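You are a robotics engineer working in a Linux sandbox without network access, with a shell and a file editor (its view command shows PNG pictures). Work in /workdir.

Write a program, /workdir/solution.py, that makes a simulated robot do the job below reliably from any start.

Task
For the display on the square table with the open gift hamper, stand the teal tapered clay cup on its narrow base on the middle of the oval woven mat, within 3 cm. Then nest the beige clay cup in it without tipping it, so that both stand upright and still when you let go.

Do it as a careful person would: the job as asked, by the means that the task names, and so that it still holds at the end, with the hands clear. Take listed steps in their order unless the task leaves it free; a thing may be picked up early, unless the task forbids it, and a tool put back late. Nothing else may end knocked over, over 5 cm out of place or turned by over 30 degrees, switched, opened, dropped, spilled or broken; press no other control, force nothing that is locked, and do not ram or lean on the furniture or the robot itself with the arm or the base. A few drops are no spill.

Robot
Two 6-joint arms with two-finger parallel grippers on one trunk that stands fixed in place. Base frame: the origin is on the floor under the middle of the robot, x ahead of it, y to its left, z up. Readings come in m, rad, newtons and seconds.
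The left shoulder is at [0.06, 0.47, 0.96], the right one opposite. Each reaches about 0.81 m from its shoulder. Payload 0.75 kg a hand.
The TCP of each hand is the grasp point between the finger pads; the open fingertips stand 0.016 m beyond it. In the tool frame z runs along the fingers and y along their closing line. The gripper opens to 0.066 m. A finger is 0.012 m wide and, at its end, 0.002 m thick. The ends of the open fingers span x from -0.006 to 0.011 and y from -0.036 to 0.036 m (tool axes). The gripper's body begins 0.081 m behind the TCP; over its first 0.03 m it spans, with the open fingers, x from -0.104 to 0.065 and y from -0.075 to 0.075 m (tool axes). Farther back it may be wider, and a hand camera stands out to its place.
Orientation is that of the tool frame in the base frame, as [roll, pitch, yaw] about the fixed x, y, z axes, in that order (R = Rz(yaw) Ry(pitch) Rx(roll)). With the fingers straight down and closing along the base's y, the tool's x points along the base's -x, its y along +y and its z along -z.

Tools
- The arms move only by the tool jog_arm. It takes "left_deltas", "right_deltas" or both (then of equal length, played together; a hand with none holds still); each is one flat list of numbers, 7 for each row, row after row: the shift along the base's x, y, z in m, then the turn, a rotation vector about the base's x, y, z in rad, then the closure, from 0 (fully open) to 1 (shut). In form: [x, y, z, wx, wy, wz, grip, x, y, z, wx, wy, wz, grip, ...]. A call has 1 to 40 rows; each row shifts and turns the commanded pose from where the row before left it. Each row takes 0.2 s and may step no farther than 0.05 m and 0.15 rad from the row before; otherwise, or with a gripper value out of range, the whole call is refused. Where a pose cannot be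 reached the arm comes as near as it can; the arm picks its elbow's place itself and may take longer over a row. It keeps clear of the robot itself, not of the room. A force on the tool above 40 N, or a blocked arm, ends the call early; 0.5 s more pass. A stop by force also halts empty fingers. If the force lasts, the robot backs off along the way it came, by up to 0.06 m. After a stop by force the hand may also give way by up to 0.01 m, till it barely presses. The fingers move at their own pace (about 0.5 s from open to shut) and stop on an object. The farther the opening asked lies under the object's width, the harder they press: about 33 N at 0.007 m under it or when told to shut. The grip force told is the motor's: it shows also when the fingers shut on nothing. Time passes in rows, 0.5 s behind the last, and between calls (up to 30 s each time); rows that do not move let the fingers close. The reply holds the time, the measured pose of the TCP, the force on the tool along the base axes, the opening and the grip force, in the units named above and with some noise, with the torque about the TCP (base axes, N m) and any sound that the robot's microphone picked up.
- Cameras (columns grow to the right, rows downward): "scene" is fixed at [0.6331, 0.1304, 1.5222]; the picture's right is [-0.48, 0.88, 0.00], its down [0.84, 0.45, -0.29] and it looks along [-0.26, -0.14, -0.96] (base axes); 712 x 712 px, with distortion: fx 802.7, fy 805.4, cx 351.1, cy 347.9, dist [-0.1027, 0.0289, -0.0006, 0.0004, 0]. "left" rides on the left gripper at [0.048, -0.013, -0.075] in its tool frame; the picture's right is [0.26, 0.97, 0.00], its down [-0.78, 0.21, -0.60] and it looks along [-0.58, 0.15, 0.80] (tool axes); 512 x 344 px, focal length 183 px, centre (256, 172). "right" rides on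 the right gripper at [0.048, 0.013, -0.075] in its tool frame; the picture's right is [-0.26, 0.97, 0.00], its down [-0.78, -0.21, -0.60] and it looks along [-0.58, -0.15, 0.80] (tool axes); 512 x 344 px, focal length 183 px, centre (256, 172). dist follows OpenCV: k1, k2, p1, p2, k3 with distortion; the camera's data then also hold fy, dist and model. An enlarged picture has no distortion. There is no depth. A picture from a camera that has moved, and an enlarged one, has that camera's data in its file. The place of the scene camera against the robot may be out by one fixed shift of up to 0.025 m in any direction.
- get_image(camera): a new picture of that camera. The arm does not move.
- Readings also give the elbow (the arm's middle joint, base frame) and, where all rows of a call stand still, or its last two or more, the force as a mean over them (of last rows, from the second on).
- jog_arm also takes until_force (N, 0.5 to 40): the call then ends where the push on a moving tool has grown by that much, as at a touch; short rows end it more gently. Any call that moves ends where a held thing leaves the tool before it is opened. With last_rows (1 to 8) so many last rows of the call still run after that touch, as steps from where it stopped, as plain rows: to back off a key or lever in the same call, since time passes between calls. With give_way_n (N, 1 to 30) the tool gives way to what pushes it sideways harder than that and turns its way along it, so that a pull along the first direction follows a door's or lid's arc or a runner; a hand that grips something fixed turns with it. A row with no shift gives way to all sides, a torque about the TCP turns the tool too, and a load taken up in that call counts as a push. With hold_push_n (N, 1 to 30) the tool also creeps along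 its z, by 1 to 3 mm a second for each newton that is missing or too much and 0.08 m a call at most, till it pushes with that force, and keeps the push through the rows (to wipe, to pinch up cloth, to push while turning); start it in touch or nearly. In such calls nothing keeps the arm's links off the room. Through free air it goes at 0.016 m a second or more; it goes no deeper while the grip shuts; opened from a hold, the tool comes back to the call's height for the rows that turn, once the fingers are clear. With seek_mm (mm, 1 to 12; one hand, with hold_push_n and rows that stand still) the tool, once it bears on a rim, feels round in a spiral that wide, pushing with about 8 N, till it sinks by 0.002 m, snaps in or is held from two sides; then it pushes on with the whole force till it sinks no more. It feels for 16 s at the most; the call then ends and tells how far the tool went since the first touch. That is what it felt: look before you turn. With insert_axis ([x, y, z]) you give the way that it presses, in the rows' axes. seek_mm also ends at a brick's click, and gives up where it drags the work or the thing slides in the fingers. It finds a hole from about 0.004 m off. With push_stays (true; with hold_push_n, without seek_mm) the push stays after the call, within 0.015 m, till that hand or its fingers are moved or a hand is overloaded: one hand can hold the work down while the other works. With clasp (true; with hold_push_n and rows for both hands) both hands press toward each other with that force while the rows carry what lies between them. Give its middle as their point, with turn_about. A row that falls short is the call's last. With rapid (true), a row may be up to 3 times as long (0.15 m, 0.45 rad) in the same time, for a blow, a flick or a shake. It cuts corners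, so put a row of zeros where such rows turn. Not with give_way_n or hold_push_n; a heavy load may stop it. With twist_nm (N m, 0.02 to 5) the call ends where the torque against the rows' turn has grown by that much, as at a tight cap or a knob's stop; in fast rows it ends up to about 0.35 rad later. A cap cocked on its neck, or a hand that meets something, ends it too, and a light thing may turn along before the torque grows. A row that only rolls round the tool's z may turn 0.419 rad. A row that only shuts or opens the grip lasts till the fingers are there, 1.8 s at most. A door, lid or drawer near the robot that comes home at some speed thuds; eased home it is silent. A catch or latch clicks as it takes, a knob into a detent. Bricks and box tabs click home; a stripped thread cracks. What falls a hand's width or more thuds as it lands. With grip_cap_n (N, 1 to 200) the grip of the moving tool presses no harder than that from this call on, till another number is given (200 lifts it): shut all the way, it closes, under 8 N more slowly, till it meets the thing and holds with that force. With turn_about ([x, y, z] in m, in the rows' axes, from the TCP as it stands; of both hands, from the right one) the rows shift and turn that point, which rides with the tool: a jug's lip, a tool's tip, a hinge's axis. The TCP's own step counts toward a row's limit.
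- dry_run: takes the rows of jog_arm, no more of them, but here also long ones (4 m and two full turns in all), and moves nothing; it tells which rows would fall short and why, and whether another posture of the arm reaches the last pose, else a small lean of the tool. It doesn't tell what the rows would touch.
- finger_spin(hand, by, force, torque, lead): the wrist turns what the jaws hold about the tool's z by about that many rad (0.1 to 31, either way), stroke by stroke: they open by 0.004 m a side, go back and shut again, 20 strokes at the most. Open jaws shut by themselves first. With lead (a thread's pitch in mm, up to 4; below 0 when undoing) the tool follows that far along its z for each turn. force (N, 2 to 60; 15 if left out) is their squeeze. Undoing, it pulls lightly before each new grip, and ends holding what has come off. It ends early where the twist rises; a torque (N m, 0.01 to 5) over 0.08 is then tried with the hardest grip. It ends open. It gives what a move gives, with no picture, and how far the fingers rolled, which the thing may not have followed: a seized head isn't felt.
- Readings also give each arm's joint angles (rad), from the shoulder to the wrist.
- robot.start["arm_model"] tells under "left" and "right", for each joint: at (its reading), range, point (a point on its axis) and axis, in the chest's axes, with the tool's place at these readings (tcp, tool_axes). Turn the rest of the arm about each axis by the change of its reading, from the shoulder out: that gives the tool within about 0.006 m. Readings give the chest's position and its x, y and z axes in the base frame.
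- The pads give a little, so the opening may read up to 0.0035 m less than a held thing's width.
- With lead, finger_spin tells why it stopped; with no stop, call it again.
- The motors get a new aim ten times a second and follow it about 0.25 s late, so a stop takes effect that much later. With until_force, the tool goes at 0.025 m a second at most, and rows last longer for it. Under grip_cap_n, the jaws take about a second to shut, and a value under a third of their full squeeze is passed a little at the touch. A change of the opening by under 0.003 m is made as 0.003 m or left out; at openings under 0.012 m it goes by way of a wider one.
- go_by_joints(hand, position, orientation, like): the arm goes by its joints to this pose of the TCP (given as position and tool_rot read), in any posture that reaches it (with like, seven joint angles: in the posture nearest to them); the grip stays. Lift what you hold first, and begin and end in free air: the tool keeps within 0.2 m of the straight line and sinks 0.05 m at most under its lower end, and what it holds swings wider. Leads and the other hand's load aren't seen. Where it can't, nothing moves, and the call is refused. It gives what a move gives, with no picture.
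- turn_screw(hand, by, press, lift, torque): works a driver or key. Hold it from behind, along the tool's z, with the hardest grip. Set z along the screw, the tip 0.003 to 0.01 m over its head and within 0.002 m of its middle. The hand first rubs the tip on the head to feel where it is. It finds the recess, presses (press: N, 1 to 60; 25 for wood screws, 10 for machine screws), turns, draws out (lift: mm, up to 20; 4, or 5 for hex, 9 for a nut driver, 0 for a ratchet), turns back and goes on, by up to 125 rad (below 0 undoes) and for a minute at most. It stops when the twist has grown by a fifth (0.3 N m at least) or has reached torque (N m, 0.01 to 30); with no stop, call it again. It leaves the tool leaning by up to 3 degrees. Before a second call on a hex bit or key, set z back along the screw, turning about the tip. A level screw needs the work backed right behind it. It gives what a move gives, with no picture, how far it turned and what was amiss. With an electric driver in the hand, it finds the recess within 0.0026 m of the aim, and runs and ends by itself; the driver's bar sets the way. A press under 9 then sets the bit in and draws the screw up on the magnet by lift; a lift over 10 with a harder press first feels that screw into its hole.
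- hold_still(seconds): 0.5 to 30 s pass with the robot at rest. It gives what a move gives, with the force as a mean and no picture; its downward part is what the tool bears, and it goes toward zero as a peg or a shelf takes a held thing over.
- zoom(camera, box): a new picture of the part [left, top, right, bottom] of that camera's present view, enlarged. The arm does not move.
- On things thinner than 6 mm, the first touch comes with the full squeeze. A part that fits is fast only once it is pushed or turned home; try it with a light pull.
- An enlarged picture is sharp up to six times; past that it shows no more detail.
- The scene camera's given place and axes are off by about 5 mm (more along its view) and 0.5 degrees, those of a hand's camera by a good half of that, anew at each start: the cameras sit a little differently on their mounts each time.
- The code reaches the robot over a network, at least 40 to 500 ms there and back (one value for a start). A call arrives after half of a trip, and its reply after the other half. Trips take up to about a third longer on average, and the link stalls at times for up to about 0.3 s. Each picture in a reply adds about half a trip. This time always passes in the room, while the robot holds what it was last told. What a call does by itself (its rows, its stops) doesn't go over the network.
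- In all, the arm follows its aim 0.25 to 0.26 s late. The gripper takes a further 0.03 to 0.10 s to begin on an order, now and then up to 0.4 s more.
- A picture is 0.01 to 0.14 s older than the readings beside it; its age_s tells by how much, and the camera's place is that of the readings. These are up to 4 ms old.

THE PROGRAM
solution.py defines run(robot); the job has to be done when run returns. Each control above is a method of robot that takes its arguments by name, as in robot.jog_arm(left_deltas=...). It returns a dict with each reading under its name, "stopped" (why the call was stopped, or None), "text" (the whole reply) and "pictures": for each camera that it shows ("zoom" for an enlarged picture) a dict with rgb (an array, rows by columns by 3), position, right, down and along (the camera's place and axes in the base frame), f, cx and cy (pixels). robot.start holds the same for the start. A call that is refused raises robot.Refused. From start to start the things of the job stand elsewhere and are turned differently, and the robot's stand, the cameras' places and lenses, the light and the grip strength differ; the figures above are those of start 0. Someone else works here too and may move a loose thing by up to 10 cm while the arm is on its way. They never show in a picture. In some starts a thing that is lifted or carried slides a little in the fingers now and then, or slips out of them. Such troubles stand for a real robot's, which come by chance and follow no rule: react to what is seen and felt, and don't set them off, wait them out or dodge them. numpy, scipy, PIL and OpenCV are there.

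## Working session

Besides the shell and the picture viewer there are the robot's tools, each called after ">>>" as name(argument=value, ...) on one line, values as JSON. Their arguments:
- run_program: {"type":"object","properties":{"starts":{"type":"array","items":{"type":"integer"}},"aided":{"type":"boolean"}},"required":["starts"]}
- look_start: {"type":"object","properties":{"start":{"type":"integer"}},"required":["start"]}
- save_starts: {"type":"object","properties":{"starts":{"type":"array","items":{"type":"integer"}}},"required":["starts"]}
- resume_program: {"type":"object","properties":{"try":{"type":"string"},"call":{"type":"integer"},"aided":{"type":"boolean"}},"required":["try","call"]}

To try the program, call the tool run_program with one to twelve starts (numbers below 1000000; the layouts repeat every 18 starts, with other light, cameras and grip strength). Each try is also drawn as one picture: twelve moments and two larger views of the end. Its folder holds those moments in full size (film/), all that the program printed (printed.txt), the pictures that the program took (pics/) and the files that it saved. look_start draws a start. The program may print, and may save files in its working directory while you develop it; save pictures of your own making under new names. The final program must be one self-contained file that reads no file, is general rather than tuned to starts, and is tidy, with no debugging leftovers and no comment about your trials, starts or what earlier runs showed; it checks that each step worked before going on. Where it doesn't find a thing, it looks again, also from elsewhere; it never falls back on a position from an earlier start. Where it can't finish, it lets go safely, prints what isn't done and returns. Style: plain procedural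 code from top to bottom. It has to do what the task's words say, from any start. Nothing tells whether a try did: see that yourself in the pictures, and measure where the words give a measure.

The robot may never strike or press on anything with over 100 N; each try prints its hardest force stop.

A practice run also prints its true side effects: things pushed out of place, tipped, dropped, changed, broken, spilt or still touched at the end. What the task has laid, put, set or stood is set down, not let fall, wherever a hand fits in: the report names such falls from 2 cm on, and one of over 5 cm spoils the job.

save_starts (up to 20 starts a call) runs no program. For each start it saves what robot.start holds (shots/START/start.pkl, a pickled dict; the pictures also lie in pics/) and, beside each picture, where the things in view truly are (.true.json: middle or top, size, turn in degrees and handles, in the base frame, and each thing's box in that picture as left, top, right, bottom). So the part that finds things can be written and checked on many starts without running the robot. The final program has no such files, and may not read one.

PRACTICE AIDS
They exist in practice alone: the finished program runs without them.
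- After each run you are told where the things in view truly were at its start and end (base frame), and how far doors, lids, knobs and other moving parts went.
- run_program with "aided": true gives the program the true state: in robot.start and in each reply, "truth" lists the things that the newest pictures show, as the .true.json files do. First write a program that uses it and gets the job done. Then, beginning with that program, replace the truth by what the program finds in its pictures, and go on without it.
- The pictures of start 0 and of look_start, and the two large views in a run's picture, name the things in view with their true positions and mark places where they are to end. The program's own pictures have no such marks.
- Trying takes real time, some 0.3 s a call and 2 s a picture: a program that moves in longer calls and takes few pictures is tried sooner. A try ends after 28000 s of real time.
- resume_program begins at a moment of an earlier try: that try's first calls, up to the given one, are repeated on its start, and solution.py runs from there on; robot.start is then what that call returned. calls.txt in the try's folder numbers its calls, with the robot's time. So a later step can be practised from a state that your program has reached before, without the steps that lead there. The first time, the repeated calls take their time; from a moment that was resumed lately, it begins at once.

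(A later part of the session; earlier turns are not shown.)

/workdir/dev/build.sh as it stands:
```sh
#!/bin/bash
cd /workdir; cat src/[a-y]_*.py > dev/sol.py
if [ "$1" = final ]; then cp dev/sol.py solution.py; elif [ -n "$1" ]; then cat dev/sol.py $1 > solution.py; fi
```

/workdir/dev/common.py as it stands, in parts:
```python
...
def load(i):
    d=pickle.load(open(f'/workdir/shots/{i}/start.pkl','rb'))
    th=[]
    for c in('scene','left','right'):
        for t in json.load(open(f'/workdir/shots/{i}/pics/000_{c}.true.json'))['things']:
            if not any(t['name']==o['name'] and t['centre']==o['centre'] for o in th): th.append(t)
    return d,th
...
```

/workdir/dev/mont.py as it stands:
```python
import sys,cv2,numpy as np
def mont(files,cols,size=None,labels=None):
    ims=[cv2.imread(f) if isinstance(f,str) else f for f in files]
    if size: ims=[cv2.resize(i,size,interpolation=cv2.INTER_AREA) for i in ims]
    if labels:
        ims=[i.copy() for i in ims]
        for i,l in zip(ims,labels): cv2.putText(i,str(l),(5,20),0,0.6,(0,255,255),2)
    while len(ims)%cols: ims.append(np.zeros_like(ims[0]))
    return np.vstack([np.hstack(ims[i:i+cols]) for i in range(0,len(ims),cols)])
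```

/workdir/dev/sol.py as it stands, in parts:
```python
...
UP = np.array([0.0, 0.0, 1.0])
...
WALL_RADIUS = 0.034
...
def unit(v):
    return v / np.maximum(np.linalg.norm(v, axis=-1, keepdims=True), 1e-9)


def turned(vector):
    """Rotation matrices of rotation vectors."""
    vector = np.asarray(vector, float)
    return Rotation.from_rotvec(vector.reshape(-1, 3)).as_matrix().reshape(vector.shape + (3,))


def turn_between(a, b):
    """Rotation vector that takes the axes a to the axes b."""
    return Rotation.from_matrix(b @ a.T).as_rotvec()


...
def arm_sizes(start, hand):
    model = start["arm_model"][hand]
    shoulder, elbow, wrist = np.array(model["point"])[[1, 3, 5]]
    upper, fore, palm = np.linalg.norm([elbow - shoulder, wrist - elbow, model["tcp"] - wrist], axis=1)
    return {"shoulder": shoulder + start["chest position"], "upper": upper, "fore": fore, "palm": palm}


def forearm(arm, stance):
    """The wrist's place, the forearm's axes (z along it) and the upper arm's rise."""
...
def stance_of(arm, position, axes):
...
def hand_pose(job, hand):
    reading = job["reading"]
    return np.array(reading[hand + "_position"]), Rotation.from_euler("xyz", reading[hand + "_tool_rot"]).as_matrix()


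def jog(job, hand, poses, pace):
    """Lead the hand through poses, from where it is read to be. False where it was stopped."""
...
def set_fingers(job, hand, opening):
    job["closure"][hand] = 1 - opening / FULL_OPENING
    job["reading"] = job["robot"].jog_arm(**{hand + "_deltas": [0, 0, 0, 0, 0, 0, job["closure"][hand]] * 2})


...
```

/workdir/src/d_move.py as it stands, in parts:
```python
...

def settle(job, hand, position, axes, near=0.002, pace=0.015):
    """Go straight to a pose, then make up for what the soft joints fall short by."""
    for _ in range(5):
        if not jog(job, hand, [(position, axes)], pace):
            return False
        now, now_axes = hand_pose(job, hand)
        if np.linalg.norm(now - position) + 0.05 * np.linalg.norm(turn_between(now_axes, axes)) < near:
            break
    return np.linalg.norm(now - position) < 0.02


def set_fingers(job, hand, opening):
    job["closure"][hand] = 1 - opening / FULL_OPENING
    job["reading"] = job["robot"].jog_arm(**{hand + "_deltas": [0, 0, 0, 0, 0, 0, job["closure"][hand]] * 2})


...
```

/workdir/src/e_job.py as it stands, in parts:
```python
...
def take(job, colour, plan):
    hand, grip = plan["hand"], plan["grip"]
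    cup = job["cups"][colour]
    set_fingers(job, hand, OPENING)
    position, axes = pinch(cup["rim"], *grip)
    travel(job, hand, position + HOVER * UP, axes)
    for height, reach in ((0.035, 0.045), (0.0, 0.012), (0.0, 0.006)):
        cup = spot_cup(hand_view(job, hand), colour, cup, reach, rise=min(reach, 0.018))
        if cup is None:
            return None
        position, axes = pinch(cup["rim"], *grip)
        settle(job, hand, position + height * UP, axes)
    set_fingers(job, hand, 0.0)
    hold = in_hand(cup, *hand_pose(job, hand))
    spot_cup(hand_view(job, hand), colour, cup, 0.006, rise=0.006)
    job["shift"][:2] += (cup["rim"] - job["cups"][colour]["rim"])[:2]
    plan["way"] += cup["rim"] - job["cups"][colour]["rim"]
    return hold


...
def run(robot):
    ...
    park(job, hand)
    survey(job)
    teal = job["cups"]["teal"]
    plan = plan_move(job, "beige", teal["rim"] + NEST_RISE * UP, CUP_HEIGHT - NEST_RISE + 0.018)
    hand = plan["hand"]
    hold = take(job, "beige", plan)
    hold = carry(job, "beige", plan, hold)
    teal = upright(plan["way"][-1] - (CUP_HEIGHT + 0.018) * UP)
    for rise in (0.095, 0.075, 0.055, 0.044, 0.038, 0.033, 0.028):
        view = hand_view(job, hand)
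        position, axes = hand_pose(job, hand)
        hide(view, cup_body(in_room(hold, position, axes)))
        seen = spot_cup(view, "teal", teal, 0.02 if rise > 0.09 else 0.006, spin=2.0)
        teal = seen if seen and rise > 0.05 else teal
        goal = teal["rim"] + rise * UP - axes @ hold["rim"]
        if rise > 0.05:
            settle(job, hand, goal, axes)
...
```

View /workdir/runs/005_start0/film.png

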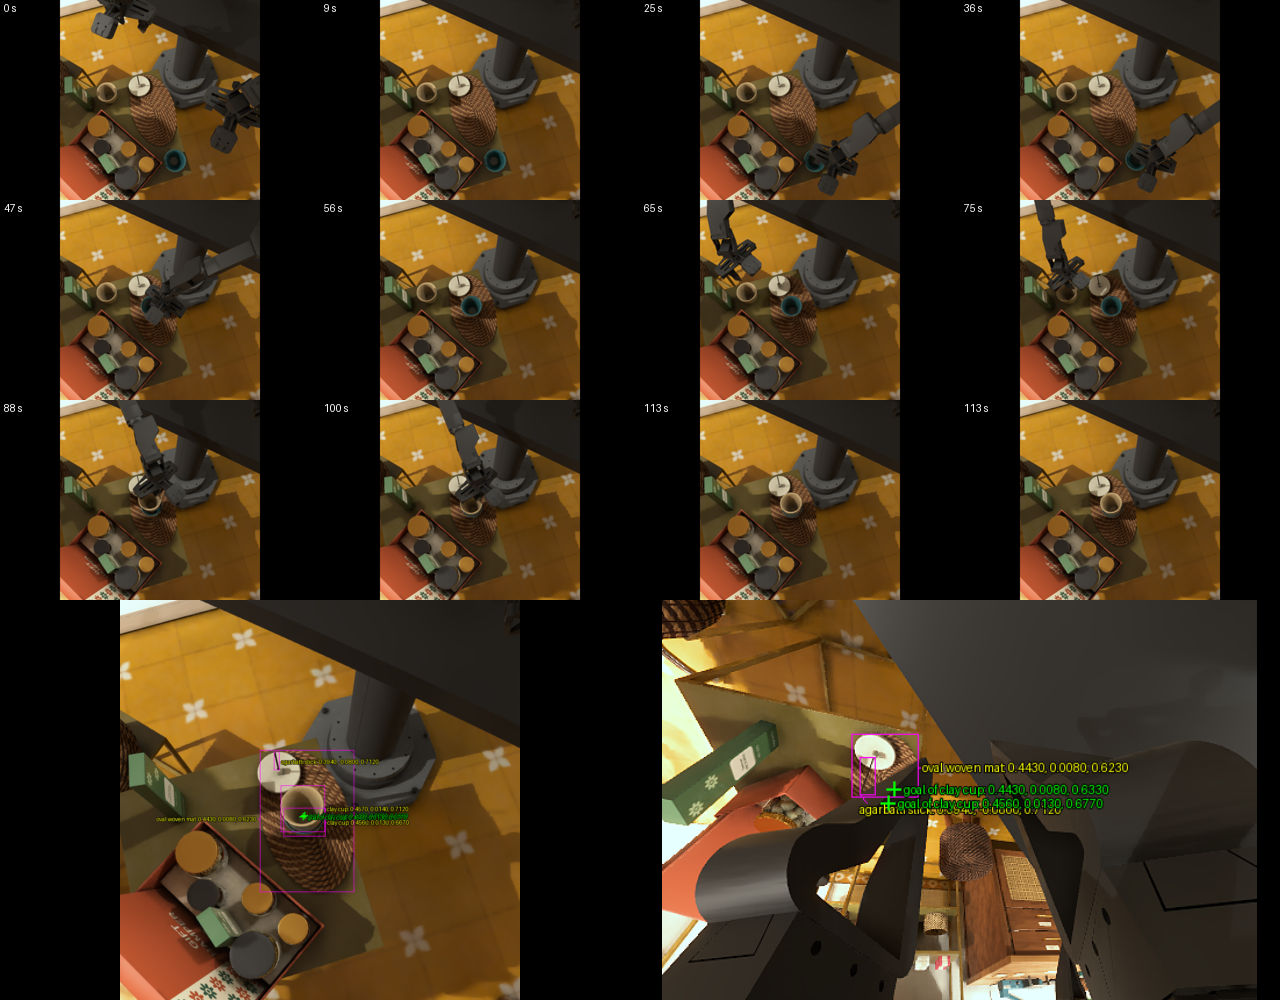

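```bash
cd /workdir; cat > dev/t_lag.py <<'EOF'
from common import *
import sol as S
np.set_printoptions(suppress=True,linewidth=220,precision=1)
def joints(arm,P,R):
    st=S.stance_of(arm,P,R); w,ax,rise=S.forearm(arm,st)
    slope=np.arcsin(ax[2,2])
    return np.array([st[0],rise,rise-slope,*st[3:]])
L=pickle.load(open(sys.argv[1]+'/log.pkl','rb')); d=L[0][3]
for h in S.HANDS:
    arm=S.arm_sizes(d,h); P=np.array(d[h+'_position']); R=Rot.from_euler('xyz',d[h+'_tool_rot'])
    qa0=qm0=joints(arm,P,R.as_matrix())
    for n,name,k,r in L:
        if name=='jog_arm' and h+'_deltas' in k:
            for row in np.reshape(k[h+'_deltas'],(-1,7)): P=P+row[:3]; R=Rot.from_rotvec(row[3:6])*R
            qa=joints(arm,P,R.as_matrix()); qm=joints(arm,np.array(r[h+'_position']),Rot.from_euler('xyz',r[h+'_tool_rot']).as_matrix())
            f=lambda v:' '.join('%5.0f'%(1000*x) for x in v)
            print('%3d %s daim %s | dq %s | lag %s | mm %s'%(n,h[0],f(qa-qa0),f(qm-qm0),f(qa-qm),f(P-r[h+'_position']))); qa0,qm0=qa,qm
EOF
cd dev; python t_lag.py ../runs/005_start0
```

```text
  1 l daim  -723   571   514     2   -36   586 | dq  -704   556   515   -13   -34   608 | lag   -19    15    -1    15    -2   -22 | mm    -3    -1     5
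  6 l daim     0     0     0     0     0     0 | dq    -1     5    -7    -0     4     1 | lag   -18     9     6    15    -6   -22 | mm    -3     0     1
  7 l daim   811 -1044  -802   168  -504  -627 | dq   794 -1008  -767   184  -525  -650 | lag    -1   -26   -29    -1    15     1 | mm     2    -1    -7
  9 l daim     9  -147   -73   -16   -62    14 | dq     3  -153   -65    -8   -58     2 | lag     5   -20   -36    -9    11    13 | mm     6    -1    -2
 10 l daim     6     8    -1    -7    -9    11 | dq     8    -2    -4   -15    -9    27 | lag     2   -10   -34    -1    12    -3 | mm     7    -2     4
 11 l daim    -2    10     2     8     1   -16 | dq     0    -0    -2     4    -6   -16 | lag    -0    -0   -30     2    19    -3 | mm     6    -3     8
 12 l daim    -3    10     4     3     7     0 | dq    -0     0     1     5    -4    -5 | lag    -3     9   -27     1    30     2 | mm     5    -4    12
 13 l daim    -2    10     3    -2    11     5 | dq    -6    -0    -0     2    20    -1 | lag     0    19   -24    -2    21     8 | mm     8    -4    17
 15 l daim    -3   -64    -6    16   -72   -21 | dq    -3   -25    -3    16   -62   -13 | lag     0   -20   -27    -3    11    -0 | mm     3    -1    -4
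 16 l daim    -0   -42   -11    -0    -6    -8 | dq     0   -44    -0    -3   -16   -10 | lag    -1   -18   -37    -0    21     1 | mm     5    -2    -0
 17 l daim    -1     2    -9     2     9     1 | dq    -1    -1    -7     5     2    -4 | lag    -0   -14   -40    -3    28     7 | mm     5    -2     2
 18 l daim     0     3    -3    -2     8     5 | dq    -0    -1    -3    -1     4     2 | lag     0   -10   -40    -5    32    10 | mm     6    -2     4
 19 l daim     1     4     0    -2     3     3 | dq     0    -0    -9   -12    15    18 | lag     1    -6   -31     6    20    -5 | mm     6    -1     5
 21 l daim    -2     3    11    13   -14   -20 | dq    -1     0     4    26   -12   -32 | lag    -1    -3   -25    -8    18     7 | mm     4    -3     4
 22 l daim    -2     2     6   -13    -1    11 | dq    -2     0     3    -6    -2     8 | lag    -1    -1   -22   -15    19    11 | mm     3    -3     4
 23 l daim     0     0     0     0     0     0 | dq    -0     1     2   -12    -4    12 | lag    -0    -2   -24    -2    22    -1 | mm     4    -2     5
 25 l daim     0    65    23    -5    44     4 | dq     0    25    15   -12    43    14 | lag    -1    38   -15     5    24   -11 | mm    10    -4    25
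 26 l daim    -0    37     4     6     4    -8 | dq    -0    41     8    11    12   -15 | lag    -1    34   -19    -1    15    -3 | mm    10    -6    25
 28 l daim  -392     8     6   118    34  -294 | dq  -393    50     9   130    37  -305 | lag     1    -8   -22   -13    12     8 | mm     2    -3     1
 29 l daim    -5   -43    -6   -20    -2     8 | dq    -7   -42    -3   -14    -3    -4 | lag     3    -8   -25   -20    13    21 | mm     2    -3     2
 31 l daim     3   -40   -25     4   -15    -2 | dq     2   -38   -30    -4    -1     4 | lag     4   -10   -20   -12    -1    15 | mm     4    -3    -0
 33 l daim     2   -16    -1    11   -22   -10 | dq     1   -12     1    14   -33   -13 | lag     4   -14   -22   -15    10    17 | mm     2    -1    -3
 35 l daim     0   -16    -7     0     5    -1 | dq     3    -8    -0    -2    -3     2 | lag     1   -22   -29   -13    18    14 | mm     1    -1    -5
 37 l daim     0     0     0     0     0     0 | dq     1    -7    -1     5     1    -2 | lag     0   -15   -28   -18    17    16 | mm     1    -3    -2
 39 l daim    -4   116    30   -30    86    34 | dq    -4    69    16   -26    82    27 | lag    -0    32   -14   -22    21    23 | mm     3    -8    22
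 40 l daim    -1    44     7    -8     7    11 | dq     1    42     4   -22    16    29 | lag    -1    35   -12    -8    12     4 | mm     4    -8    23
 42 l daim  -389  1094   775  -272   545   925 | dq  -375  1104   757  -292   560   943 | lag   -16    25     6    12    -4   -14 | mm    -3     1     6
  2 r daim   393   580   718     1  -231  -916 | dq   370   572   714    23  -216  -940 | lag    23     9     4   -22   -15    24 | mm    -2     2     2
 46 r daim     0     0     0     0     0     0 | dq     3    12   -15    -2    15     0 | lag    20    -3    18   -20   -29    24 | mm    -2     1    -6
 47 r daim  -683  -832  -401    86  -552  -842 | dq  -669  -821  -396    95  -535  -845 | lag     7   -14    13   -28   -47    26 | mm     1    -0    -9
 49 r daim    20  -153   -50   -19  -104    34 | dq    16  -153   -29   -10  -116    20 | lag    11   -14    -8   -36   -34    40 | mm     4     4    -4
 50 r daim     4     3   -15    -2     9     6 | dq     3    -3   -23     2     7    -0 | lag    12    -8    -1   -41   -31    47 | mm     2     3    -3
 51 r daim     2     6     7    -4     3     7 | dq     1    -0    -1    -0     0     2 | lag    13    -2     7   -44   -29    52 | mm     1     2    -2
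 52 r daim     1     6     8    -4     2     5 | dq     3     0     2    -6     2    15 | lag    11     4    13   -42   -29    41 | mm     0     1    -1
 53 r daim    -2     6     6     3    -1   -11 | dq     0    -0     8    -1     0    -3 | lag     8    10    11   -38   -30    34 | mm     3     2     3
 55 r daim     2   -87   -33     9   -64   -10 | dq     0   -59   -13    14   -53   -23 | lag    10   -19    -9   -43   -41    47 | mm     5     4    -6
 56 r daim     2   -29   -22    -3    -8    10 | dq     6   -30   -19   -10   -18    23 | lag     6   -17   -12   -36   -31    34 | mm     6     3    -5
 58 r daim    -1    -0    -4     8     9   -12 | dq    -0    -3    -4    10    -0    -8 | lag     5   -15   -12   -37   -22    30 | mm     5     2    -4
 59 r daim     0     0     0     0     0     0 | dq    -0    -2    -9     1     7    -6 | lag     5   -13    -3   -38   -29    36 | mm     3     1    -5
 61 r daim    -1    74    29    -9    52    11 | dq     1    31    22   -12    44    12 | lag     3    30     4   -35   -21    35 | mm     9     4    14
 62 r daim    -2    40     2    -0    10     2 | dq    -2    39     4     6    13     1 | lag     4    31     2   -42   -23    35 | mm    10     4    16
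 64 r daim   314  -265  -807  -159   550   568 | dq   310  -223  -780  -173   527   585 | lag     8   -11   -26   -27     0    19 | mm     3     4     2
 65 r daim     3   -15    11    22    -9     0 | dq     4   -28   -16    15     9     2 | lag     7     2     1   -20   -18    17 | mm     1     3     1
 68 r daim   -10    18    25     2    -7   -11 | dq    -7    -0    10     6    -3   -10 | lag     3    20    16   -23   -23    16 | mm     4     2     8
 69 r daim    -3    18    13    -4    -3    -1 | dq    -4     0     4    -0    -1    -4 | lag     4    38    24   -27   -25    19 | mm     4     3    16
 70 r daim     1    17     7    -4    -1     3 | dq    -0     3     9    -5    -2    -0 | lag     5    52    23   -25   -24    22 | mm     5     5    26
 71 r daim     1    13    -3     2     2     3 | dq     0     5    -6    -1    10     6 | lag     6    61    26   -23   -32    19 | mm     5     7    30
 72 r daim     1     9     4     3    -9    -3 | dq    -0    16     4     5   -10    -2 | lag     7    54    26   -25   -31    18 | mm     4     6    27
 74 r daim     3   -21    31    -3   -52     8 | dq    -0     2    36    -0   -56     4 | lag    10    31    21   -28   -26    21 | mm     1     5    14
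 75 r daim     3   -25    -9    -1     7     1 | dq     3    -1     3    -2    -4     0 | lag    10     6     9   -27   -16    21 | mm    -0     3     2
 76 r daim    -0   -26   -15     1    12     0 | dq     1   -21    -3    -0     7     2 | lag     9     1    -3   -26   -11    20 | mm     1     3     3
 78 r daim    -1   -42   -15    -1   -26     1 | dq    -0   -40   -13     2   -19    -1 | lag     8    -0    -5   -28   -18    21 | mm     3     4     3
 79 r daim    -1    -2    -2    -2    -7     1 | dq     0    -7   -14    -7    -5     2 | lag     6     5     6   -24   -20    20 | mm     2     3     2
 80 r daim    -1     5    11     4    -2    -2 | dq     0    -2    12     5    -7     1 | lag     5    12     5   -25   -15    17 | mm     3     3     7
 81 r daim    -1     7    -1    -1     6    -3 | dq    -1     3     7    -0    -2    -3 | lag     5    16    -3   -25    -7    17 | mm     4     4    12
 82 r daim    -0     4    -9    -1     8    -0 | dq    -1    -3    -5     2    10    -2 | lag     5    23    -6   -28    -9    18 | mm     6     6    17
 84 r daim    -1   -24   -28     0     4    -1 | dq     0     1   -27    -1     6     0 | lag     4    -2    -7   -27   -11    17 | mm     4     2     2
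 86 r daim    -0   -17    39    -3   -56     5 | dq    -1    -7    37    -2   -57     1 | lag     5   -12    -5   -28   -10    20 | mm     2    -0    -5
 88 r daim     0   -10    22    -2   -32     3 | dq     3     6    18    -1   -29     5 | lag     2   -27    -1   -29   -13    18 | mm     1    -4   -16
 90 r daim    -3   -15    27    -2   -42     1 | dq     3     3    15     4   -41    -3 | lag    -3   -46    10   -34   -14    22 | mm    -1   -13   -30
 92 r daim     0     0     0     0     0     0 | dq    -8   -37    11    -6    -3    -0 | lag     5    -9    -1   -29   -10    23 | mm     1    -0    -4
 94 r daim     3   117    19     6    81    -5 | dq     0    65    16     2    88    -2 | lag     8    43     1   -25   -17    20 | mm     6    10    27
 95 r daim     3    42   -14     2     1    -0 | dq     0    45    -8     3    -1    -4 | lag    11    41    -5   -27   -16    24 | mm     5    11    28
 97 r daim   368  1197  1095    33   259   264 | dq   361  1219  1086    30   255   263 | lag    18    18     4   -23   -12    24 | mm    -1     1     5
```

```bash
cd /workdir; cat > dev/x_nest.py <<'EOF'

np.set_printoptions(suppress=True, linewidth=200, precision=4)
def run(robot):
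    job = {"robot": robot, "reading": robot.start, "closure": {"left": 0.5, "right": 1.0}}
    hand = "right"
    def truth():
        t = [t for t in robot.get_image(camera="right")["truth"] if t["name"] == "clay cup"]
        t.sort(key=lambda t: t["centre"][2])
        return t
    def say(tag):
        a, b = truth()
        d = np.subtract(b["centre"], a["centre"])
        print("%-10s rel mm %s tilt teal %s beige %s yaw diff %.0f" % (tag, (1000 * d).round(), a["tilt"], b["tilt"], (b["yaw"] - a["yaw"]) % 180), job["reading"]["right_grip_width"], a["centre"])
        return d
    def spin(by):
        p, R = hand_pose(job, hand)
        c = p - WALL_RADIUS * unit(R[:, 1] * [1, 1, 0])
        T = turned(UP * by)
        jog(job, hand, [(c + T @ (p - c), T @ R)], 0.02)
    for cycle in range(10):
        if cycle: spin(-0.33)
        R = hand_pose(job, hand)[1]
        for rise in (0.07, 0.06, 0.054, 0.05, 0.047, 0.044, 0.041, 0.038, 0.035, 0.032):
            d = say("  at")
            p, _ = hand_pose(job, hand)
            step = np.array([-d[0], -d[1], min(0, rise - d[2])]) if rise > 0.049 else np.array([0, 0, -0.003])
            jog(job, hand, [(p + step, R)], 0.008)
            if rise < 0.05 and p[2] - hand_pose(job, hand)[0][2] < 0.0008: break
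        say("contact")
        set_fingers(job, hand, 0.03)
        say("RELEASED")
        spin(0.33)
        say("  turned")
        set_fingers(job, hand, 0.0)
        p, R = hand_pose(job, hand)
        jog(job, hand, [(p + 0.055 * UP, R)], 0.015)
EOF
dev/build.sh dev/x_nest.py
```

```text
(no output)
```

>>> resume_program(try="runs/005_start0", call=65, aided=true)

```text
start 0: the program ran to its end; ended at 245 s after 219 calls; force stops 0; side effects: chai cup was dropped, not set down; picture: runs/006_start0/film.png
truly, at the start (base frame, m): clay cup middle [0.587, 0.177, 0.661], turned -135.0 degrees; oval woven mat middle [0.443, 0.007, 0.623], turned -135.0 degrees; clay cup middle [0.487, -0.17, 0.661], turned 137.0 degrees; agarbatti stick middle [0.393, -0.081, 0.712], turned -135.0 degrees; snack jar middle [0.645, 0.097, 0.717], turned -170.0 degrees; incense box middle [0.552, -0.233, 0.737], turned -143.0 degrees; incense holder middle [0.387, -0.087, 0.641], turned -135.0 degrees; snack jar middle [0.631, 0.021, 0.718], turned -162.0 degrees; snack jar middle [0.614, -0.106, 0.726], turned -146.0 degrees; snack jar middle [0.709, 0.063, 0.736], turned -178.0 degrees; incense box middle [0.699, -0.004, 0.756], turned -115.0 degrees; spice jar middle [0.67, -0.059, 0.725], turned -154.0 degrees; hamper insert middle [0.657, -0.015, 0.654], turned -102.0 degrees; hamper box middle [0.683, -0.021, 0.672], turned -102.0 degrees
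truly, at the end (base frame, m): clay cup middle [0.419, 0.023, 0.667], turned 105.0 degrees; oval woven mat middle [0.443, 0.007, 0.623], turned -135.0 degrees; clay cup middle [0.419, 0.023, 0.702], turned -39.0 degrees; agarbatti stick middle [0.392, -0.08, 0.712], turned -135.0 degrees; snack jar middle [0.631, 0.021, 0.718], turned -162.0 degrees; snack jar middle [0.614, -0.106, 0.726], turned -146.0 degrees; snack jar middle [0.645, 0.097, 0.717], turned -170.0 degrees; incense box middle [0.699, -0.004, 0.756], turned -115.0 degrees; incense holder middle [0.387, -0.087, 0.641], turned -135.0 degrees; spice jar middle [0.67, -0.059, 0.725], turned -154.0 degrees; incense box middle [0.552, -0.233, 0.737], turned -143.0 degrees; snack jar middle [0.709, 0.063, 0.736], turned -178.0 degrees
eal 0 beige 1 yaw diff 36 0.0299 [0.419, 0.023, 0.667]
  turned   rel mm [ 0.  0. 35.] tilt teal 0 beige 1 yaw diff 36 0.0299 [0.419, 0.023, 0.667]
  at       rel mm [ 0.  0. 35.] tilt teal 0 beige 1 yaw diff 36 0.0 [0.419, 0.023, 0.667]
  at       rel mm [ 0.  0. 35.] tilt teal 0 beige 1 yaw diff 36 0.0 [0.419, 0.023, 0.667]
  at       rel mm [ 0.  0. 35.] tilt teal 0 beige 1 yaw diff 36 0.0 [0.419, 0.023, 0.667]
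  at       rel mm [ 0.  0. 35.] tilt teal 0 beige 1 yaw diff 36 0.0 [0.419, 0.023, 0.667]
  at       rel mm [ 0.  0. 35.] tilt teal 0 beige 1 yaw diff 36 0.0 [0.419, 0.023, 0.667]
  at       rel mm [ 0.  0. 35.] tilt teal 0 beige 1 yaw diff 36 0.0 [0.419, 0.023, 0.667]
  at       rel mm [ 0.  0. 35.] tilt teal 0 beige 1 yaw diff 36 0.0 [0.419, 0.023, 0.667]
  at       rel mm [ 0.  0. 35.] tilt teal 0 beige 1 yaw diff 36 0.0 [0.419, 0.023, 0.667]
  at       rel mm [ 0.  0. 35.] tilt teal 0 beige 1 yaw diff 36 0.0 [0.419, 0.023, 0.667]
  at       rel mm [ 0.  0. 35.] tilt teal 0 beige 1 yaw diff 36 0.0 [0.419, 0.023, 0.667]
contact    rel mm [ 0.  0. 35.] tilt teal 0 beige 1 yaw diff 36 0.0 [0.419, 0.023, 0.667]
RELEASED   rel mm [ 0.  0. 35.] tilt teal 0 beige 1 yaw diff 36 0.0299 [0.419, 0.023, 0.667]
  turned   rel mm [ 0.  0. 35.] tilt teal 0 beige 1 yaw diff 36 0.0299 [0.419, 0.023, 0.667]
  at       rel mm [ 0.  0. 35.] tilt teal 0 beige 1 yaw diff 36 0.0 [0.419, 0.023, 0.667]
  at       rel mm [ 0.  0. 35.] tilt teal 0 beige 1 yaw diff 36 0.0 [0.419, 0.023, 0.667]
  at       rel mm [ 0.  0. 35.] tilt teal 0 beige 1 yaw diff 36 0.0 [0.419, 0.023, 0.667]
  at       rel mm [ 0.  0. 35.] tilt teal 0 beige 1 yaw diff 36 0.0 [0.419, 0.023, 0.667]
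  at       rel mm [ 0.  0. 35.] tilt teal 0 beige 1 yaw diff 36 0.0 [0.419, 0.023, 0.667]
  at       rel mm [ 0.  0. 35.] tilt teal 0 beige 1 yaw diff 36 0.0 [0.419, 0.023, 0.667]
  at       rel mm [ 0.  0. 35.] tilt teal 0 beige 1 yaw diff 36 0.0 [0.419, 0.023, 0.667]
  at       rel mm [ 0.  0. 35.] tilt teal 0 beige 1 yaw diff 36 0.0 [0.419, 0.023, 0.667]
  at       rel mm [ 0.  0. 35.] tilt teal 0 beige 1 yaw diff 36 0.0 [0.419, 0.023, 0.667]
  at       rel mm [ 0.  0. 35.] tilt teal 0 beige 1 yaw diff 36 0.0 [0.419, 0.023, 0.667]
contact    rel mm [ 0.  0. 35.] tilt teal 0 beige 1 yaw diff 36 0.0 [0.419, 0.023, 0.667]
RELEASED   rel mm [ 0.  0. 35.] tilt teal 0 beige 1 yaw diff 36 0.0299 [0.419, 0.023, 0.667]
  turned   rel mm [ 0.  0. 35.] tilt teal 0 beige 1 yaw diff 36 0.0299 [0.419, 0.023, 0.667]
```

```bash
cd /workdir; head -75 runs/006_start0/printed.txt; head -12 runs/006_start0/calls.txt | tail -3
```

```text
  at       rel mm [-4.  6. 89.] tilt teal 0 beige 3 yaw diff 95 0.0053 [0.454, 0.01, 0.667]
  at       rel mm [ 1.  4. 75.] tilt teal 0 beige 3 yaw diff 95 0.0053 [0.454, 0.01, 0.667]
  at       rel mm [-1. -1. 60.] tilt teal 0 beige 3 yaw diff 95 0.0053 [0.454, 0.01, 0.667]
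  at       rel mm [-1. -3. 51.] tilt teal 0 beige 2 yaw diff 95 0.0053 [0.454, 0.01, 0.668]
  at       rel mm [ 0. -1. 49.] tilt teal 0 beige 2 yaw diff 95 0.0053 [0.454, 0.01, 0.667]
contact    rel mm [ 2.  2. 48.] tilt teal 1 beige 3 yaw diff 95 0.0053 [0.454, 0.01, 0.668]
RELEASED   rel mm [ 0.  0. 45.] tilt teal 0 beige 3 yaw diff 96 0.0303 [0.454, 0.01, 0.667]
  turned   rel mm [ 0.  0. 45.] tilt teal 0 beige 3 yaw diff 96 0.0303 [0.454, 0.01, 0.667]
  at       rel mm [  5.   4. 119.] tilt teal 0 beige 4 yaw diff 77 0.0037 [0.45, 0.008, 0.667]
  at       rel mm [ 2.  0. 75.] tilt teal 0 beige 5 yaw diff 77 0.0037 [0.45, 0.008, 0.667]
  at       rel mm [-3. -2. 56.] tilt teal 0 beige 4 yaw diff 76 0.0037 [0.45, 0.008, 0.667]
  at       rel mm [-1.  1. 52.] tilt teal 0 beige 4 yaw diff 77 0.0037 [0.45, 0.008, 0.667]
  at       rel mm [ 1.  3. 52.] tilt teal 1 beige 5 yaw diff 77 0.0037 [0.45, 0.008, 0.668]
  at       rel mm [ 1.  3. 50.] tilt teal 1 beige 5 yaw diff 77 0.0037 [0.451, 0.008, 0.668]
  at       rel mm [ 1.  1. 46.] tilt teal 0 beige 4 yaw diff 77 0.0037 [0.45, 0.008, 0.667]
  at       rel mm [ 0.  0. 43.] tilt teal 0 beige 4 yaw diff 77 0.0037 [0.45, 0.008, 0.667]
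contact    rel mm [ 0.  1. 43.] tilt teal 0 beige 4 yaw diff 77 0.0037 [0.45, 0.008, 0.667]
RELEASED   rel mm [ 0.  1. 36.] tilt teal 0 beige 4 yaw diff 72 0.0298 [0.45, 0.008, 0.667]
  turned   rel mm [ 0.  0. 35.] tilt teal 2 beige 5 yaw diff 73 0.0298 [0.449, 0.007, 0.668]
  at       rel mm [-1. -1. 35.] tilt teal 3 beige 6 yaw diff 72 0.0092 [0.45, 0.005, 0.736]
  at       rel mm [ 0. -1. 35.] tilt teal 3 beige 6 yaw diff 72 0.0092 [0.451, 0.007, 0.737]
  at       rel mm [ 0. -2. 35.] tilt teal 3 beige 6 yaw diff 72 0.0092 [0.451, 0.008, 0.737]
  at       rel mm [ 0. -1. 35.] tilt teal 3 beige 6 yaw diff 72 0.0092 [0.451, 0.009, 0.737]
  at       rel mm [ 0. -2. 35.] tilt teal 3 beige 6 yaw diff 72 0.0092 [0.451, 0.01, 0.736]
  at       rel mm [ 0. -2. 35.] tilt teal 3 beige 6 yaw diff 72 0.0092 [0.449, 0.011, 0.734]
contact    rel mm [ 0. -2. 35.] tilt teal 4 beige 7 yaw diff 72 0.0092 [0.451, 0.014, 0.734]
RELEASED   rel mm [-1. -3. 35.] tilt teal 5 beige 7 yaw diff 72 0.0301 [0.45, 0.014, 0.669]
  turned   rel mm [ 0.  0. 35.] tilt teal 0 beige 3 yaw diff 72 0.0301 [0.452, 0.017, 0.667]
  at       rel mm [ 20.  -2. 108.] tilt teal 0 beige 7 yaw diff 54 0.0031 [0.434, 0.016, 0.667]
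  at       rel mm [ 1.  0. 73.] tilt teal 0 beige 7 yaw diff 53 0.0031 [0.434, 0.016, 0.667]
  at       rel mm [-1.  0. 62.] tilt teal 0 beige 7 yaw diff 53 0.0031 [0.434, 0.016, 0.667]
  at       rel mm [-1. -1. 47.] tilt teal 1 beige 6 yaw diff 53 0.0031 [0.433, 0.016, 0.668]
  at       rel mm [-1.  0. 48.] tilt teal 0 beige 7 yaw diff 53 0.0031 [0.434, 0.016, 0.667]
  at       rel mm [-1.  1. 47.] tilt teal 0 beige 7 yaw diff 53 0.0031 [0.434, 0.016, 0.667]
  at       rel mm [ 0.  0. 45.] tilt teal 1 beige 7 yaw diff 53 0.0031 [0.434, 0.016, 0.668]
contact    rel mm [ 0.  0. 46.] tilt teal 0 beige 7 yaw diff 53 0.0031 [0.435, 0.017, 0.667]
RELEASED   rel mm [ 0.  0. 46.] tilt teal 0 beige 7 yaw diff 53 0.0299 [0.435, 0.018, 0.667]
  turned   rel mm [ 0.  0. 46.] tilt teal 0 beige 7 yaw diff 53 0.0299 [0.435, 0.018, 0.667]
  at       rel mm [  3.   4. 116.] tilt teal 0 beige 10 yaw diff 33 0.0032 [0.431, 0.011, 0.667]
  at       rel mm [ 2.  1. 79.] tilt teal 0 beige 10 yaw diff 33 0.0032 [0.431, 0.011, 0.667]
  at       rel mm [-3. -2. 56.] tilt teal 0 beige 9 yaw diff 33 0.0032 [0.431, 0.011, 0.667]
  at       rel mm [-2. -1. 52.] tilt teal 0 beige 9 yaw diff 33 0.0032 [0.431, 0.011, 0.667]
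  at       rel mm [ 1.  3. 51.] tilt teal 1 beige 10 yaw diff 33 0.0032 [0.431, 0.011, 0.668]
  at       rel mm [ 1.  2. 47.] tilt teal 0 beige 10 yaw diff 33 0.0032 [0.431, 0.011, 0.668]
  at       rel mm [ 1.  2. 44.] tilt teal 1 beige 10 yaw diff 34 0.0032 [0.431, 0.011, 0.668]
  at       rel mm [ 1.  1. 42.] tilt teal 0 beige 9 yaw diff 33 0.0032 [0.431, 0.011, 0.667]
  at       rel mm [ 1.  1. 39.] tilt teal 0 beige 9 yaw diff 34 0.0032 [0.432, 0.011, 0.668]
contact    rel mm [ 1.  0. 40.] tilt teal 1 beige 10 yaw diff 35 0.0032 [0.433, 0.014, 0.668]
RELEASED   rel mm [ 1.  1. 38.] tilt teal 0 beige 8 yaw diff 35 0.0303 [0.433, 0.015, 0.667]
  turned   rel mm [ 1.  1. 38.] tilt teal 0 beige 8 yaw diff 35 0.0303 [0.433, 0.015, 0.667]
  at       rel mm [ 2. -2. 37.] tilt teal 4 beige 8 yaw diff 36 0.008 [0.431, 0.012, 0.735]
  at       rel mm [ 2. -2. 36.] tilt teal 4 beige 8 yaw diff 36 0.008 [0.429, 0.014, 0.736]
  at       rel mm [ 1. -2. 37.] tilt teal 4 beige 8 yaw diff 36 0.008 [0.427, 0.016, 0.735]
  at       rel mm [ 2. -2. 37.] tilt teal 5 beige 8 yaw diff 36 0.008 [0.425, 0.018, 0.735]
  at       rel mm [ 2. -2. 36.] tilt teal 4 beige 8 yaw diff 36 0.008 [0.423, 0.02, 0.735]
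contact    rel mm [ 2. -1. 37.] tilt teal 4 beige 8 yaw diff 36 0.008 [0.423, 0.02, 0.734]
RELEASED   rel mm [ 0.  0. 35.] tilt teal 0 beige 1 yaw diff 36 0.0299 [0.419, 0.023, 0.667]
  turned   rel mm [ 0.  0. 35.] tilt teal 0 beige 1 yaw diff 36 0.0299 [0.419, 0.023, 0.667]
  at       rel mm [ 0.  0. 35.] tilt teal 0 beige 1 yaw diff 36 0.0 [0.419, 0.023, 0.667]
  at       rel mm [ 0.  0. 35.] tilt teal 0 beige 1 yaw diff 36 0.0 [0.419, 0.023, 0.667]
  at       rel mm [ 0.  0. 35.] tilt teal 0 beige 1 yaw diff 36 0.0 [0.419, 0.023, 0.667]
  at       rel mm [ 0.  0. 35.] tilt teal 0 beige 1 yaw diff 36 0.0 [0.419, 0.023, 0.667]
  at       rel mm [ 0.  0. 35.] tilt teal 0 beige 1 yaw diff 36 0.0 [0.419, 0.023, 0.667]
contact    rel mm [ 0.  0. 35.] tilt teal 0 beige 1 yaw diff 36 0.0 [0.419, 0.023, 0.667]
RELEASED   rel mm [ 0.  0. 35.] tilt teal 0 beige 1 yaw diff 36 0.0299 [0.419, 0.023, 0.667]
  turned   rel mm [ 0.  0. 35.] tilt teal 0 beige 1 yaw diff 36 0.0299 [0.419, 0.023, 0.667]
  at       rel mm [ 0.  0. 35.] tilt teal 0 beige 1 yaw diff 36 0.0 [0.419, 0.023, 0.667]
  at       rel mm [ 0.  0. 35.] tilt teal 0 beige 1 yaw diff 36 0.0 [0.419, 0.023, 0.667]
  at       rel mm [ 0.  0. 35.] tilt teal 0 beige 1 yaw diff 36 0.0 [0.419, 0.023, 0.667]
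  at       rel mm [ 0.  0. 35.] tilt teal 0 beige 1 yaw diff 36 0.0 [0.419, 0.023, 0.667]
  at       rel mm [ 0.  0. 35.] tilt teal 0 beige 1 yaw diff 36 0.0 [0.419, 0.023, 0.667]
contact    rel mm [ 0.  0. 35.] tilt teal 0 beige 1 yaw diff 36 0.0 [0.419, 0.023, 0.667]
RELEASED   rel mm [ 0.  0. 35.] tilt teal 0 beige 1 yaw diff 36 0.0299 [0.419, 0.023, 0.667]
  turned   rel mm [ 0.  0. 35.] tilt teal 0 beige 1 yaw diff 36 0.0299 [0.419, 0.023, 0.667]
  at       rel mm [ 0.  0. 35.] tilt teal 0 beige 1 yaw diff 36 0.0 [0.419, 0.023, 0.667]
10 22.5 s jog_arm
11 23.4 s jog_arm
12 24.2 s jog_arm
```

View /workdir/runs/006_start0/film.png

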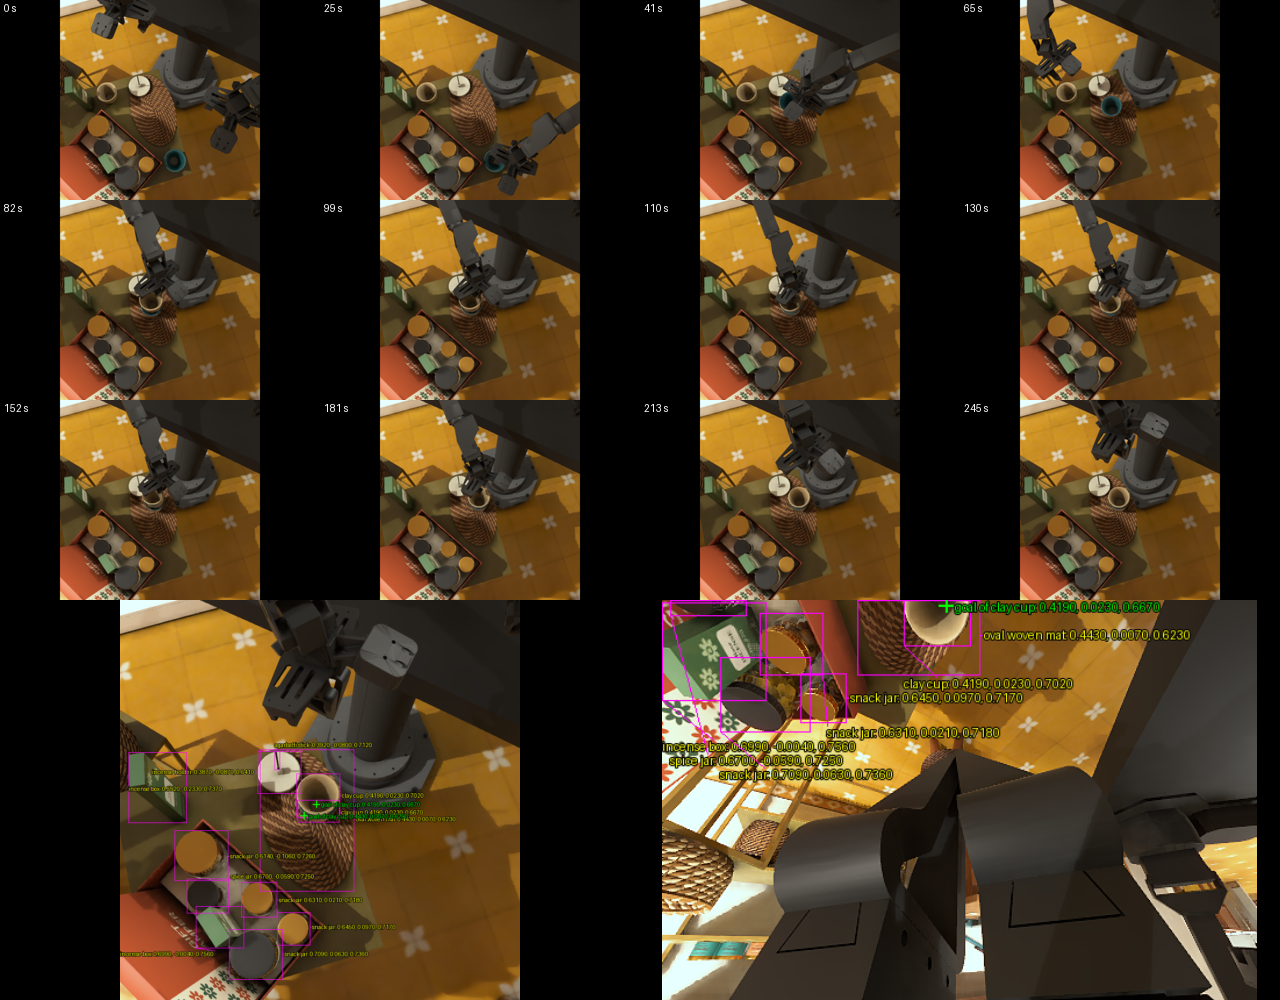

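```bash
cd /workdir; python - <<'EOF'
s=open('/workdir/src/d_move.py').read()
a=s.index('def settle'); b=s.index('def set_fingers')
s=s[:a]+'''def settle(job, hand, position, axes, near=0.002, pace=0.012):
    """Go straight to a pose, then make up for what the soft joints fall short by.

    A hand that ends a little low is left so, as it would first take up slack and then jump up.
    """
    for _ in range(4):
        now, now_axes = hand_pose(job, hand)
        miss = position - now
        miss[2] *= not 0 < miss[2] < 0.007
        if np.linalg.norm(miss) + 0.05 * np.linalg.norm(turn_between(now_axes, axes)) < near:
            break
        if not jog(job, hand, [(now + miss, axes)], pace):
            return False
    return np.linalg.norm(hand_pose(job, hand)[0] - position) < 0.02


'''+s[b:]
open('/workdir/src/d_move.py','w').write(s)
s=open('/workdir/src/e_job.py').read()
s=s.replace("((0.035, 0.045), (0.0, 0.012), (0.0, 0.006))","((0.035, 0.045), (0.004, 0.012), (0.0, 0.006))")
s=s.replace("(0.095, 0.075, 0.055, 0.044, 0.038, 0.033, 0.028)","(0.095, 0.075, 0.055, 0.049, 0.044)")
open('/workdir/src/e_job.py','w').write(s)
EOF
dev/build.sh dev/shim.py
cat > dev/p.sh <<'EOF'
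#!/bin/bash
sed 's/TRUE //; s/, .tilt., / t/g; s/, .yaw., / y/g; s/np.float64//g' /workdir/runs/$1/printed.txt | cut -c1-${2:-190}
EOF
chmod +x dev/p.sh
```

```text
(no output)
```

>>> run_program(starts=[6], aided=true)

```text
start 6: the program ran to its end; ended at 78 s after 57 calls; force stops 1, the hardest at 40 N; side effects: show incense tipped; chai cup tipped; show incense on the floor; show incense was pushed out of place; picture: runs/007_start6/film.png
truly, at the start (base frame, m): clay cup middle [0.3, 0.709, 0.661], turned -90.0 degrees; oval woven mat middle [0.318, 0.487, 0.623], turned -90.0 degrees; clay cup middle [0.468, 0.373, 0.661], turned 66.0 degrees; agarbatti stick middle [0.345, 0.39, 0.712], turned -90.0 degrees; incense box middle [0.565, 0.394, 0.737], turned -98.0 degrees; snack jar middle [0.519, 0.528, 0.726], turned -101.0 degrees; incense holder middle [0.345, 0.381, 0.641], turned -90.0 degrees; snack jar middle [0.441, 0.629, 0.718], turned -117.0 degrees; spice jar middle [0.526, 0.601, 0.725], turned -109.0 degrees; incense box middle [0.507, 0.66, 0.756], turned -70.0 degrees; snack jar middle [0.397, 0.694, 0.717], turned -125.0 degrees; snack jar middle [0.467, 0.715, 0.736], turned -133.0 degrees; hamper lid middle [0.584, 0.686, 0.763], turned -57.0 degrees; hamper insert middle [0.485, 0.622, 0.654], turned -57.0 degrees; hamper box middle [0.508, 0.637, 0.672], turned -57.0 degrees
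truly, at the end (base frame, m): clay cup middle [0.323, 0.477, 0.667], turned -135.0 degrees; oval woven mat middle [0.318, 0.487, 0.623], turned -90.0 degrees; clay cup middle [0.493, 0.415, 0.652], turned 48.0 degrees; agarbatti stick middle [0.345, 0.39, 0.712], turned -90.0 degrees; snack jar middle [0.519, 0.528, 0.726], turned -101.0 degrees; incense holder middle [0.345, 0.381, 0.641], turned -90.0 degrees; spice jar middle [0.526, 0.601, 0.725], turned -109.0 degrees; snack jar middle [0.441, 0.629, 0.718], turned -117.0 degrees; hamper insert middle [0.485, 0.622, 0.654], turned -57.0 degrees; hamper box middle [0.508, 0.637, 0.672], turned -57.0 degrees; incense box middle [0.507, 0.66, 0.756], turned -70.0 degrees; display table middle [0.472, 0.547, 0.31], turned -90.0 degrees; snack jar middle [0.397, 0.694, 0.717], turned -125.0 degrees; hamper lid middle [0.584, 0.686, 0.763], turned -57.0 degrees; snack jar middle [0.467, 0.715, 0.736], turned -133.0 degrees
0), ([0.499, 0.413, 0.661], 'tilt', 0, 'yaw', 66.0)]
    spot beige rim [0.4953 0.4032 0.7023] moved [30.8 30.1  5.5] tilt [3.5 0. ] spin -18 val 0.52 seen 0.74 sharp 0.97 tint 0.77
#48 69.7s l 4 rows d=[ 31.  30. -21.] -> [0.4734, 0.4123, 0.7134] err mm [ 7.6 -7.9 14.1] deg [-0.6 -1.9 -0.9] F [-20.3, -2.9, 28.1] w 0.0436/0N 
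#49 70.8s l 2 rows d=[ -8.   8. -14.] -> [0.4755, 0.4129, 0.7139] err mm [ 9.7 -7.3 14.6] deg [-0.7 -2.  -1.1] F [5.2, 0.0, 1.6] w 0.0437/0N stopped in row 2 (left hand): the force on the tool passed its limit at 40 N (the readings are from after the stop); the commanded pose is now the measured one heard: thud
#50 get_image left TRUE [([0.323, 0.477, 0.667], 'tilt', 0, 'yaw', -135.0), ([0.533, 0.43, 0.661], 'tilt', 1, 'yaw', 64.0)]
    spot beige rim [0.4752 0.3948 0.704 ] moved [-20.1  -8.4   1.7] tilt [-0.4  3.2] spin -16 val 0.18 seen 0.54 sharp 0.53 tint 0.40
#51 72.6s l 3 rows d=[-30.  -1. -17.] -> [0.4495, 0.4103, 0.7035] err mm [ 3.7 -1.5  6.5] deg [ 0.1 -1.  -0.5] F [6.2, 0.3, 4.1] w 0.0440/0N 
#52 73.4s l 1 rows d=[-4.  1. -6.] -> [0.446, 0.4117, 0.6975] err mm [ 0.2 -0.1  0.5] deg [ 0.  -0.3  0.1] F [5.0, 0.0, 4.1] w 0.0440/0N 
#53 74.6s l 2 rows d=[0. 0. 0.] -> [0.4449, 0.412, 0.6969] err mm [-1.1  0.3 -0.6] deg [0.1 0.1 0.1] F [5.3, -0.4, 4.9] w 0.0000/24N 
#54 get_image left TRUE [([0.323, 0.477, 0.667], 'tilt', 0, 'yaw', -135.0), ([0.493, 0.415, 0.652], 'tilt', 76, 'yaw', 48.0)]
    spot beige NONE
#55 77.0s l 6 rows d=[ 1. -0. 60.] -> [0.4398, 0.412, 0.7426] err mm [ -6.    0.2 -14.4] deg [0.2 1.8 0. ] F [12.6, -1.6, -10.8] w 0.0000/23N 
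#56 78.0s l 2 rows d=[ 6. -0. 14.] -> [0.4438, 0.412, 0.756] err mm [-2.   0.2 -1. ] deg [-0.   0.7  0.1] F [8.3, -1.7, -10.0] w 0.0000/24N 
#57 get_image left TRUE [([0.323, 0.477, 0.667], 'tilt', 0, 'yaw', -135.0), ([0.493, 0.415, 0.652], 'tilt', 76, 'yaw', 48.0)]
    spot beige NONE
CRASH Traceback (most recent call last):
  File "solution.py", line 820, in run
    try: _run(_Spy(robot))
         ~~~~^^^^^^^^^^^^^
  File "solution.py", line 743, in run
    hold = carry(job, "beige", plan, hold)
  File "solution.py", line 711, in carry
    hold = in_hand(spot_cup(hand_view(job, hand), colour, in_room(hold, *hand_pose(job, hand)), 0.008, rise=0.008), *hand_pose(job, hand))
  File "solution.py", line 679, in in_hand
    return {"rim": (cup["rim"] - position) @ axes, "axes": axes.T @ cup["axes"]}
                    ~~~^^^^^^^
TypeError: 'NoneType' object is not subscriptable

cpu 11.5
```

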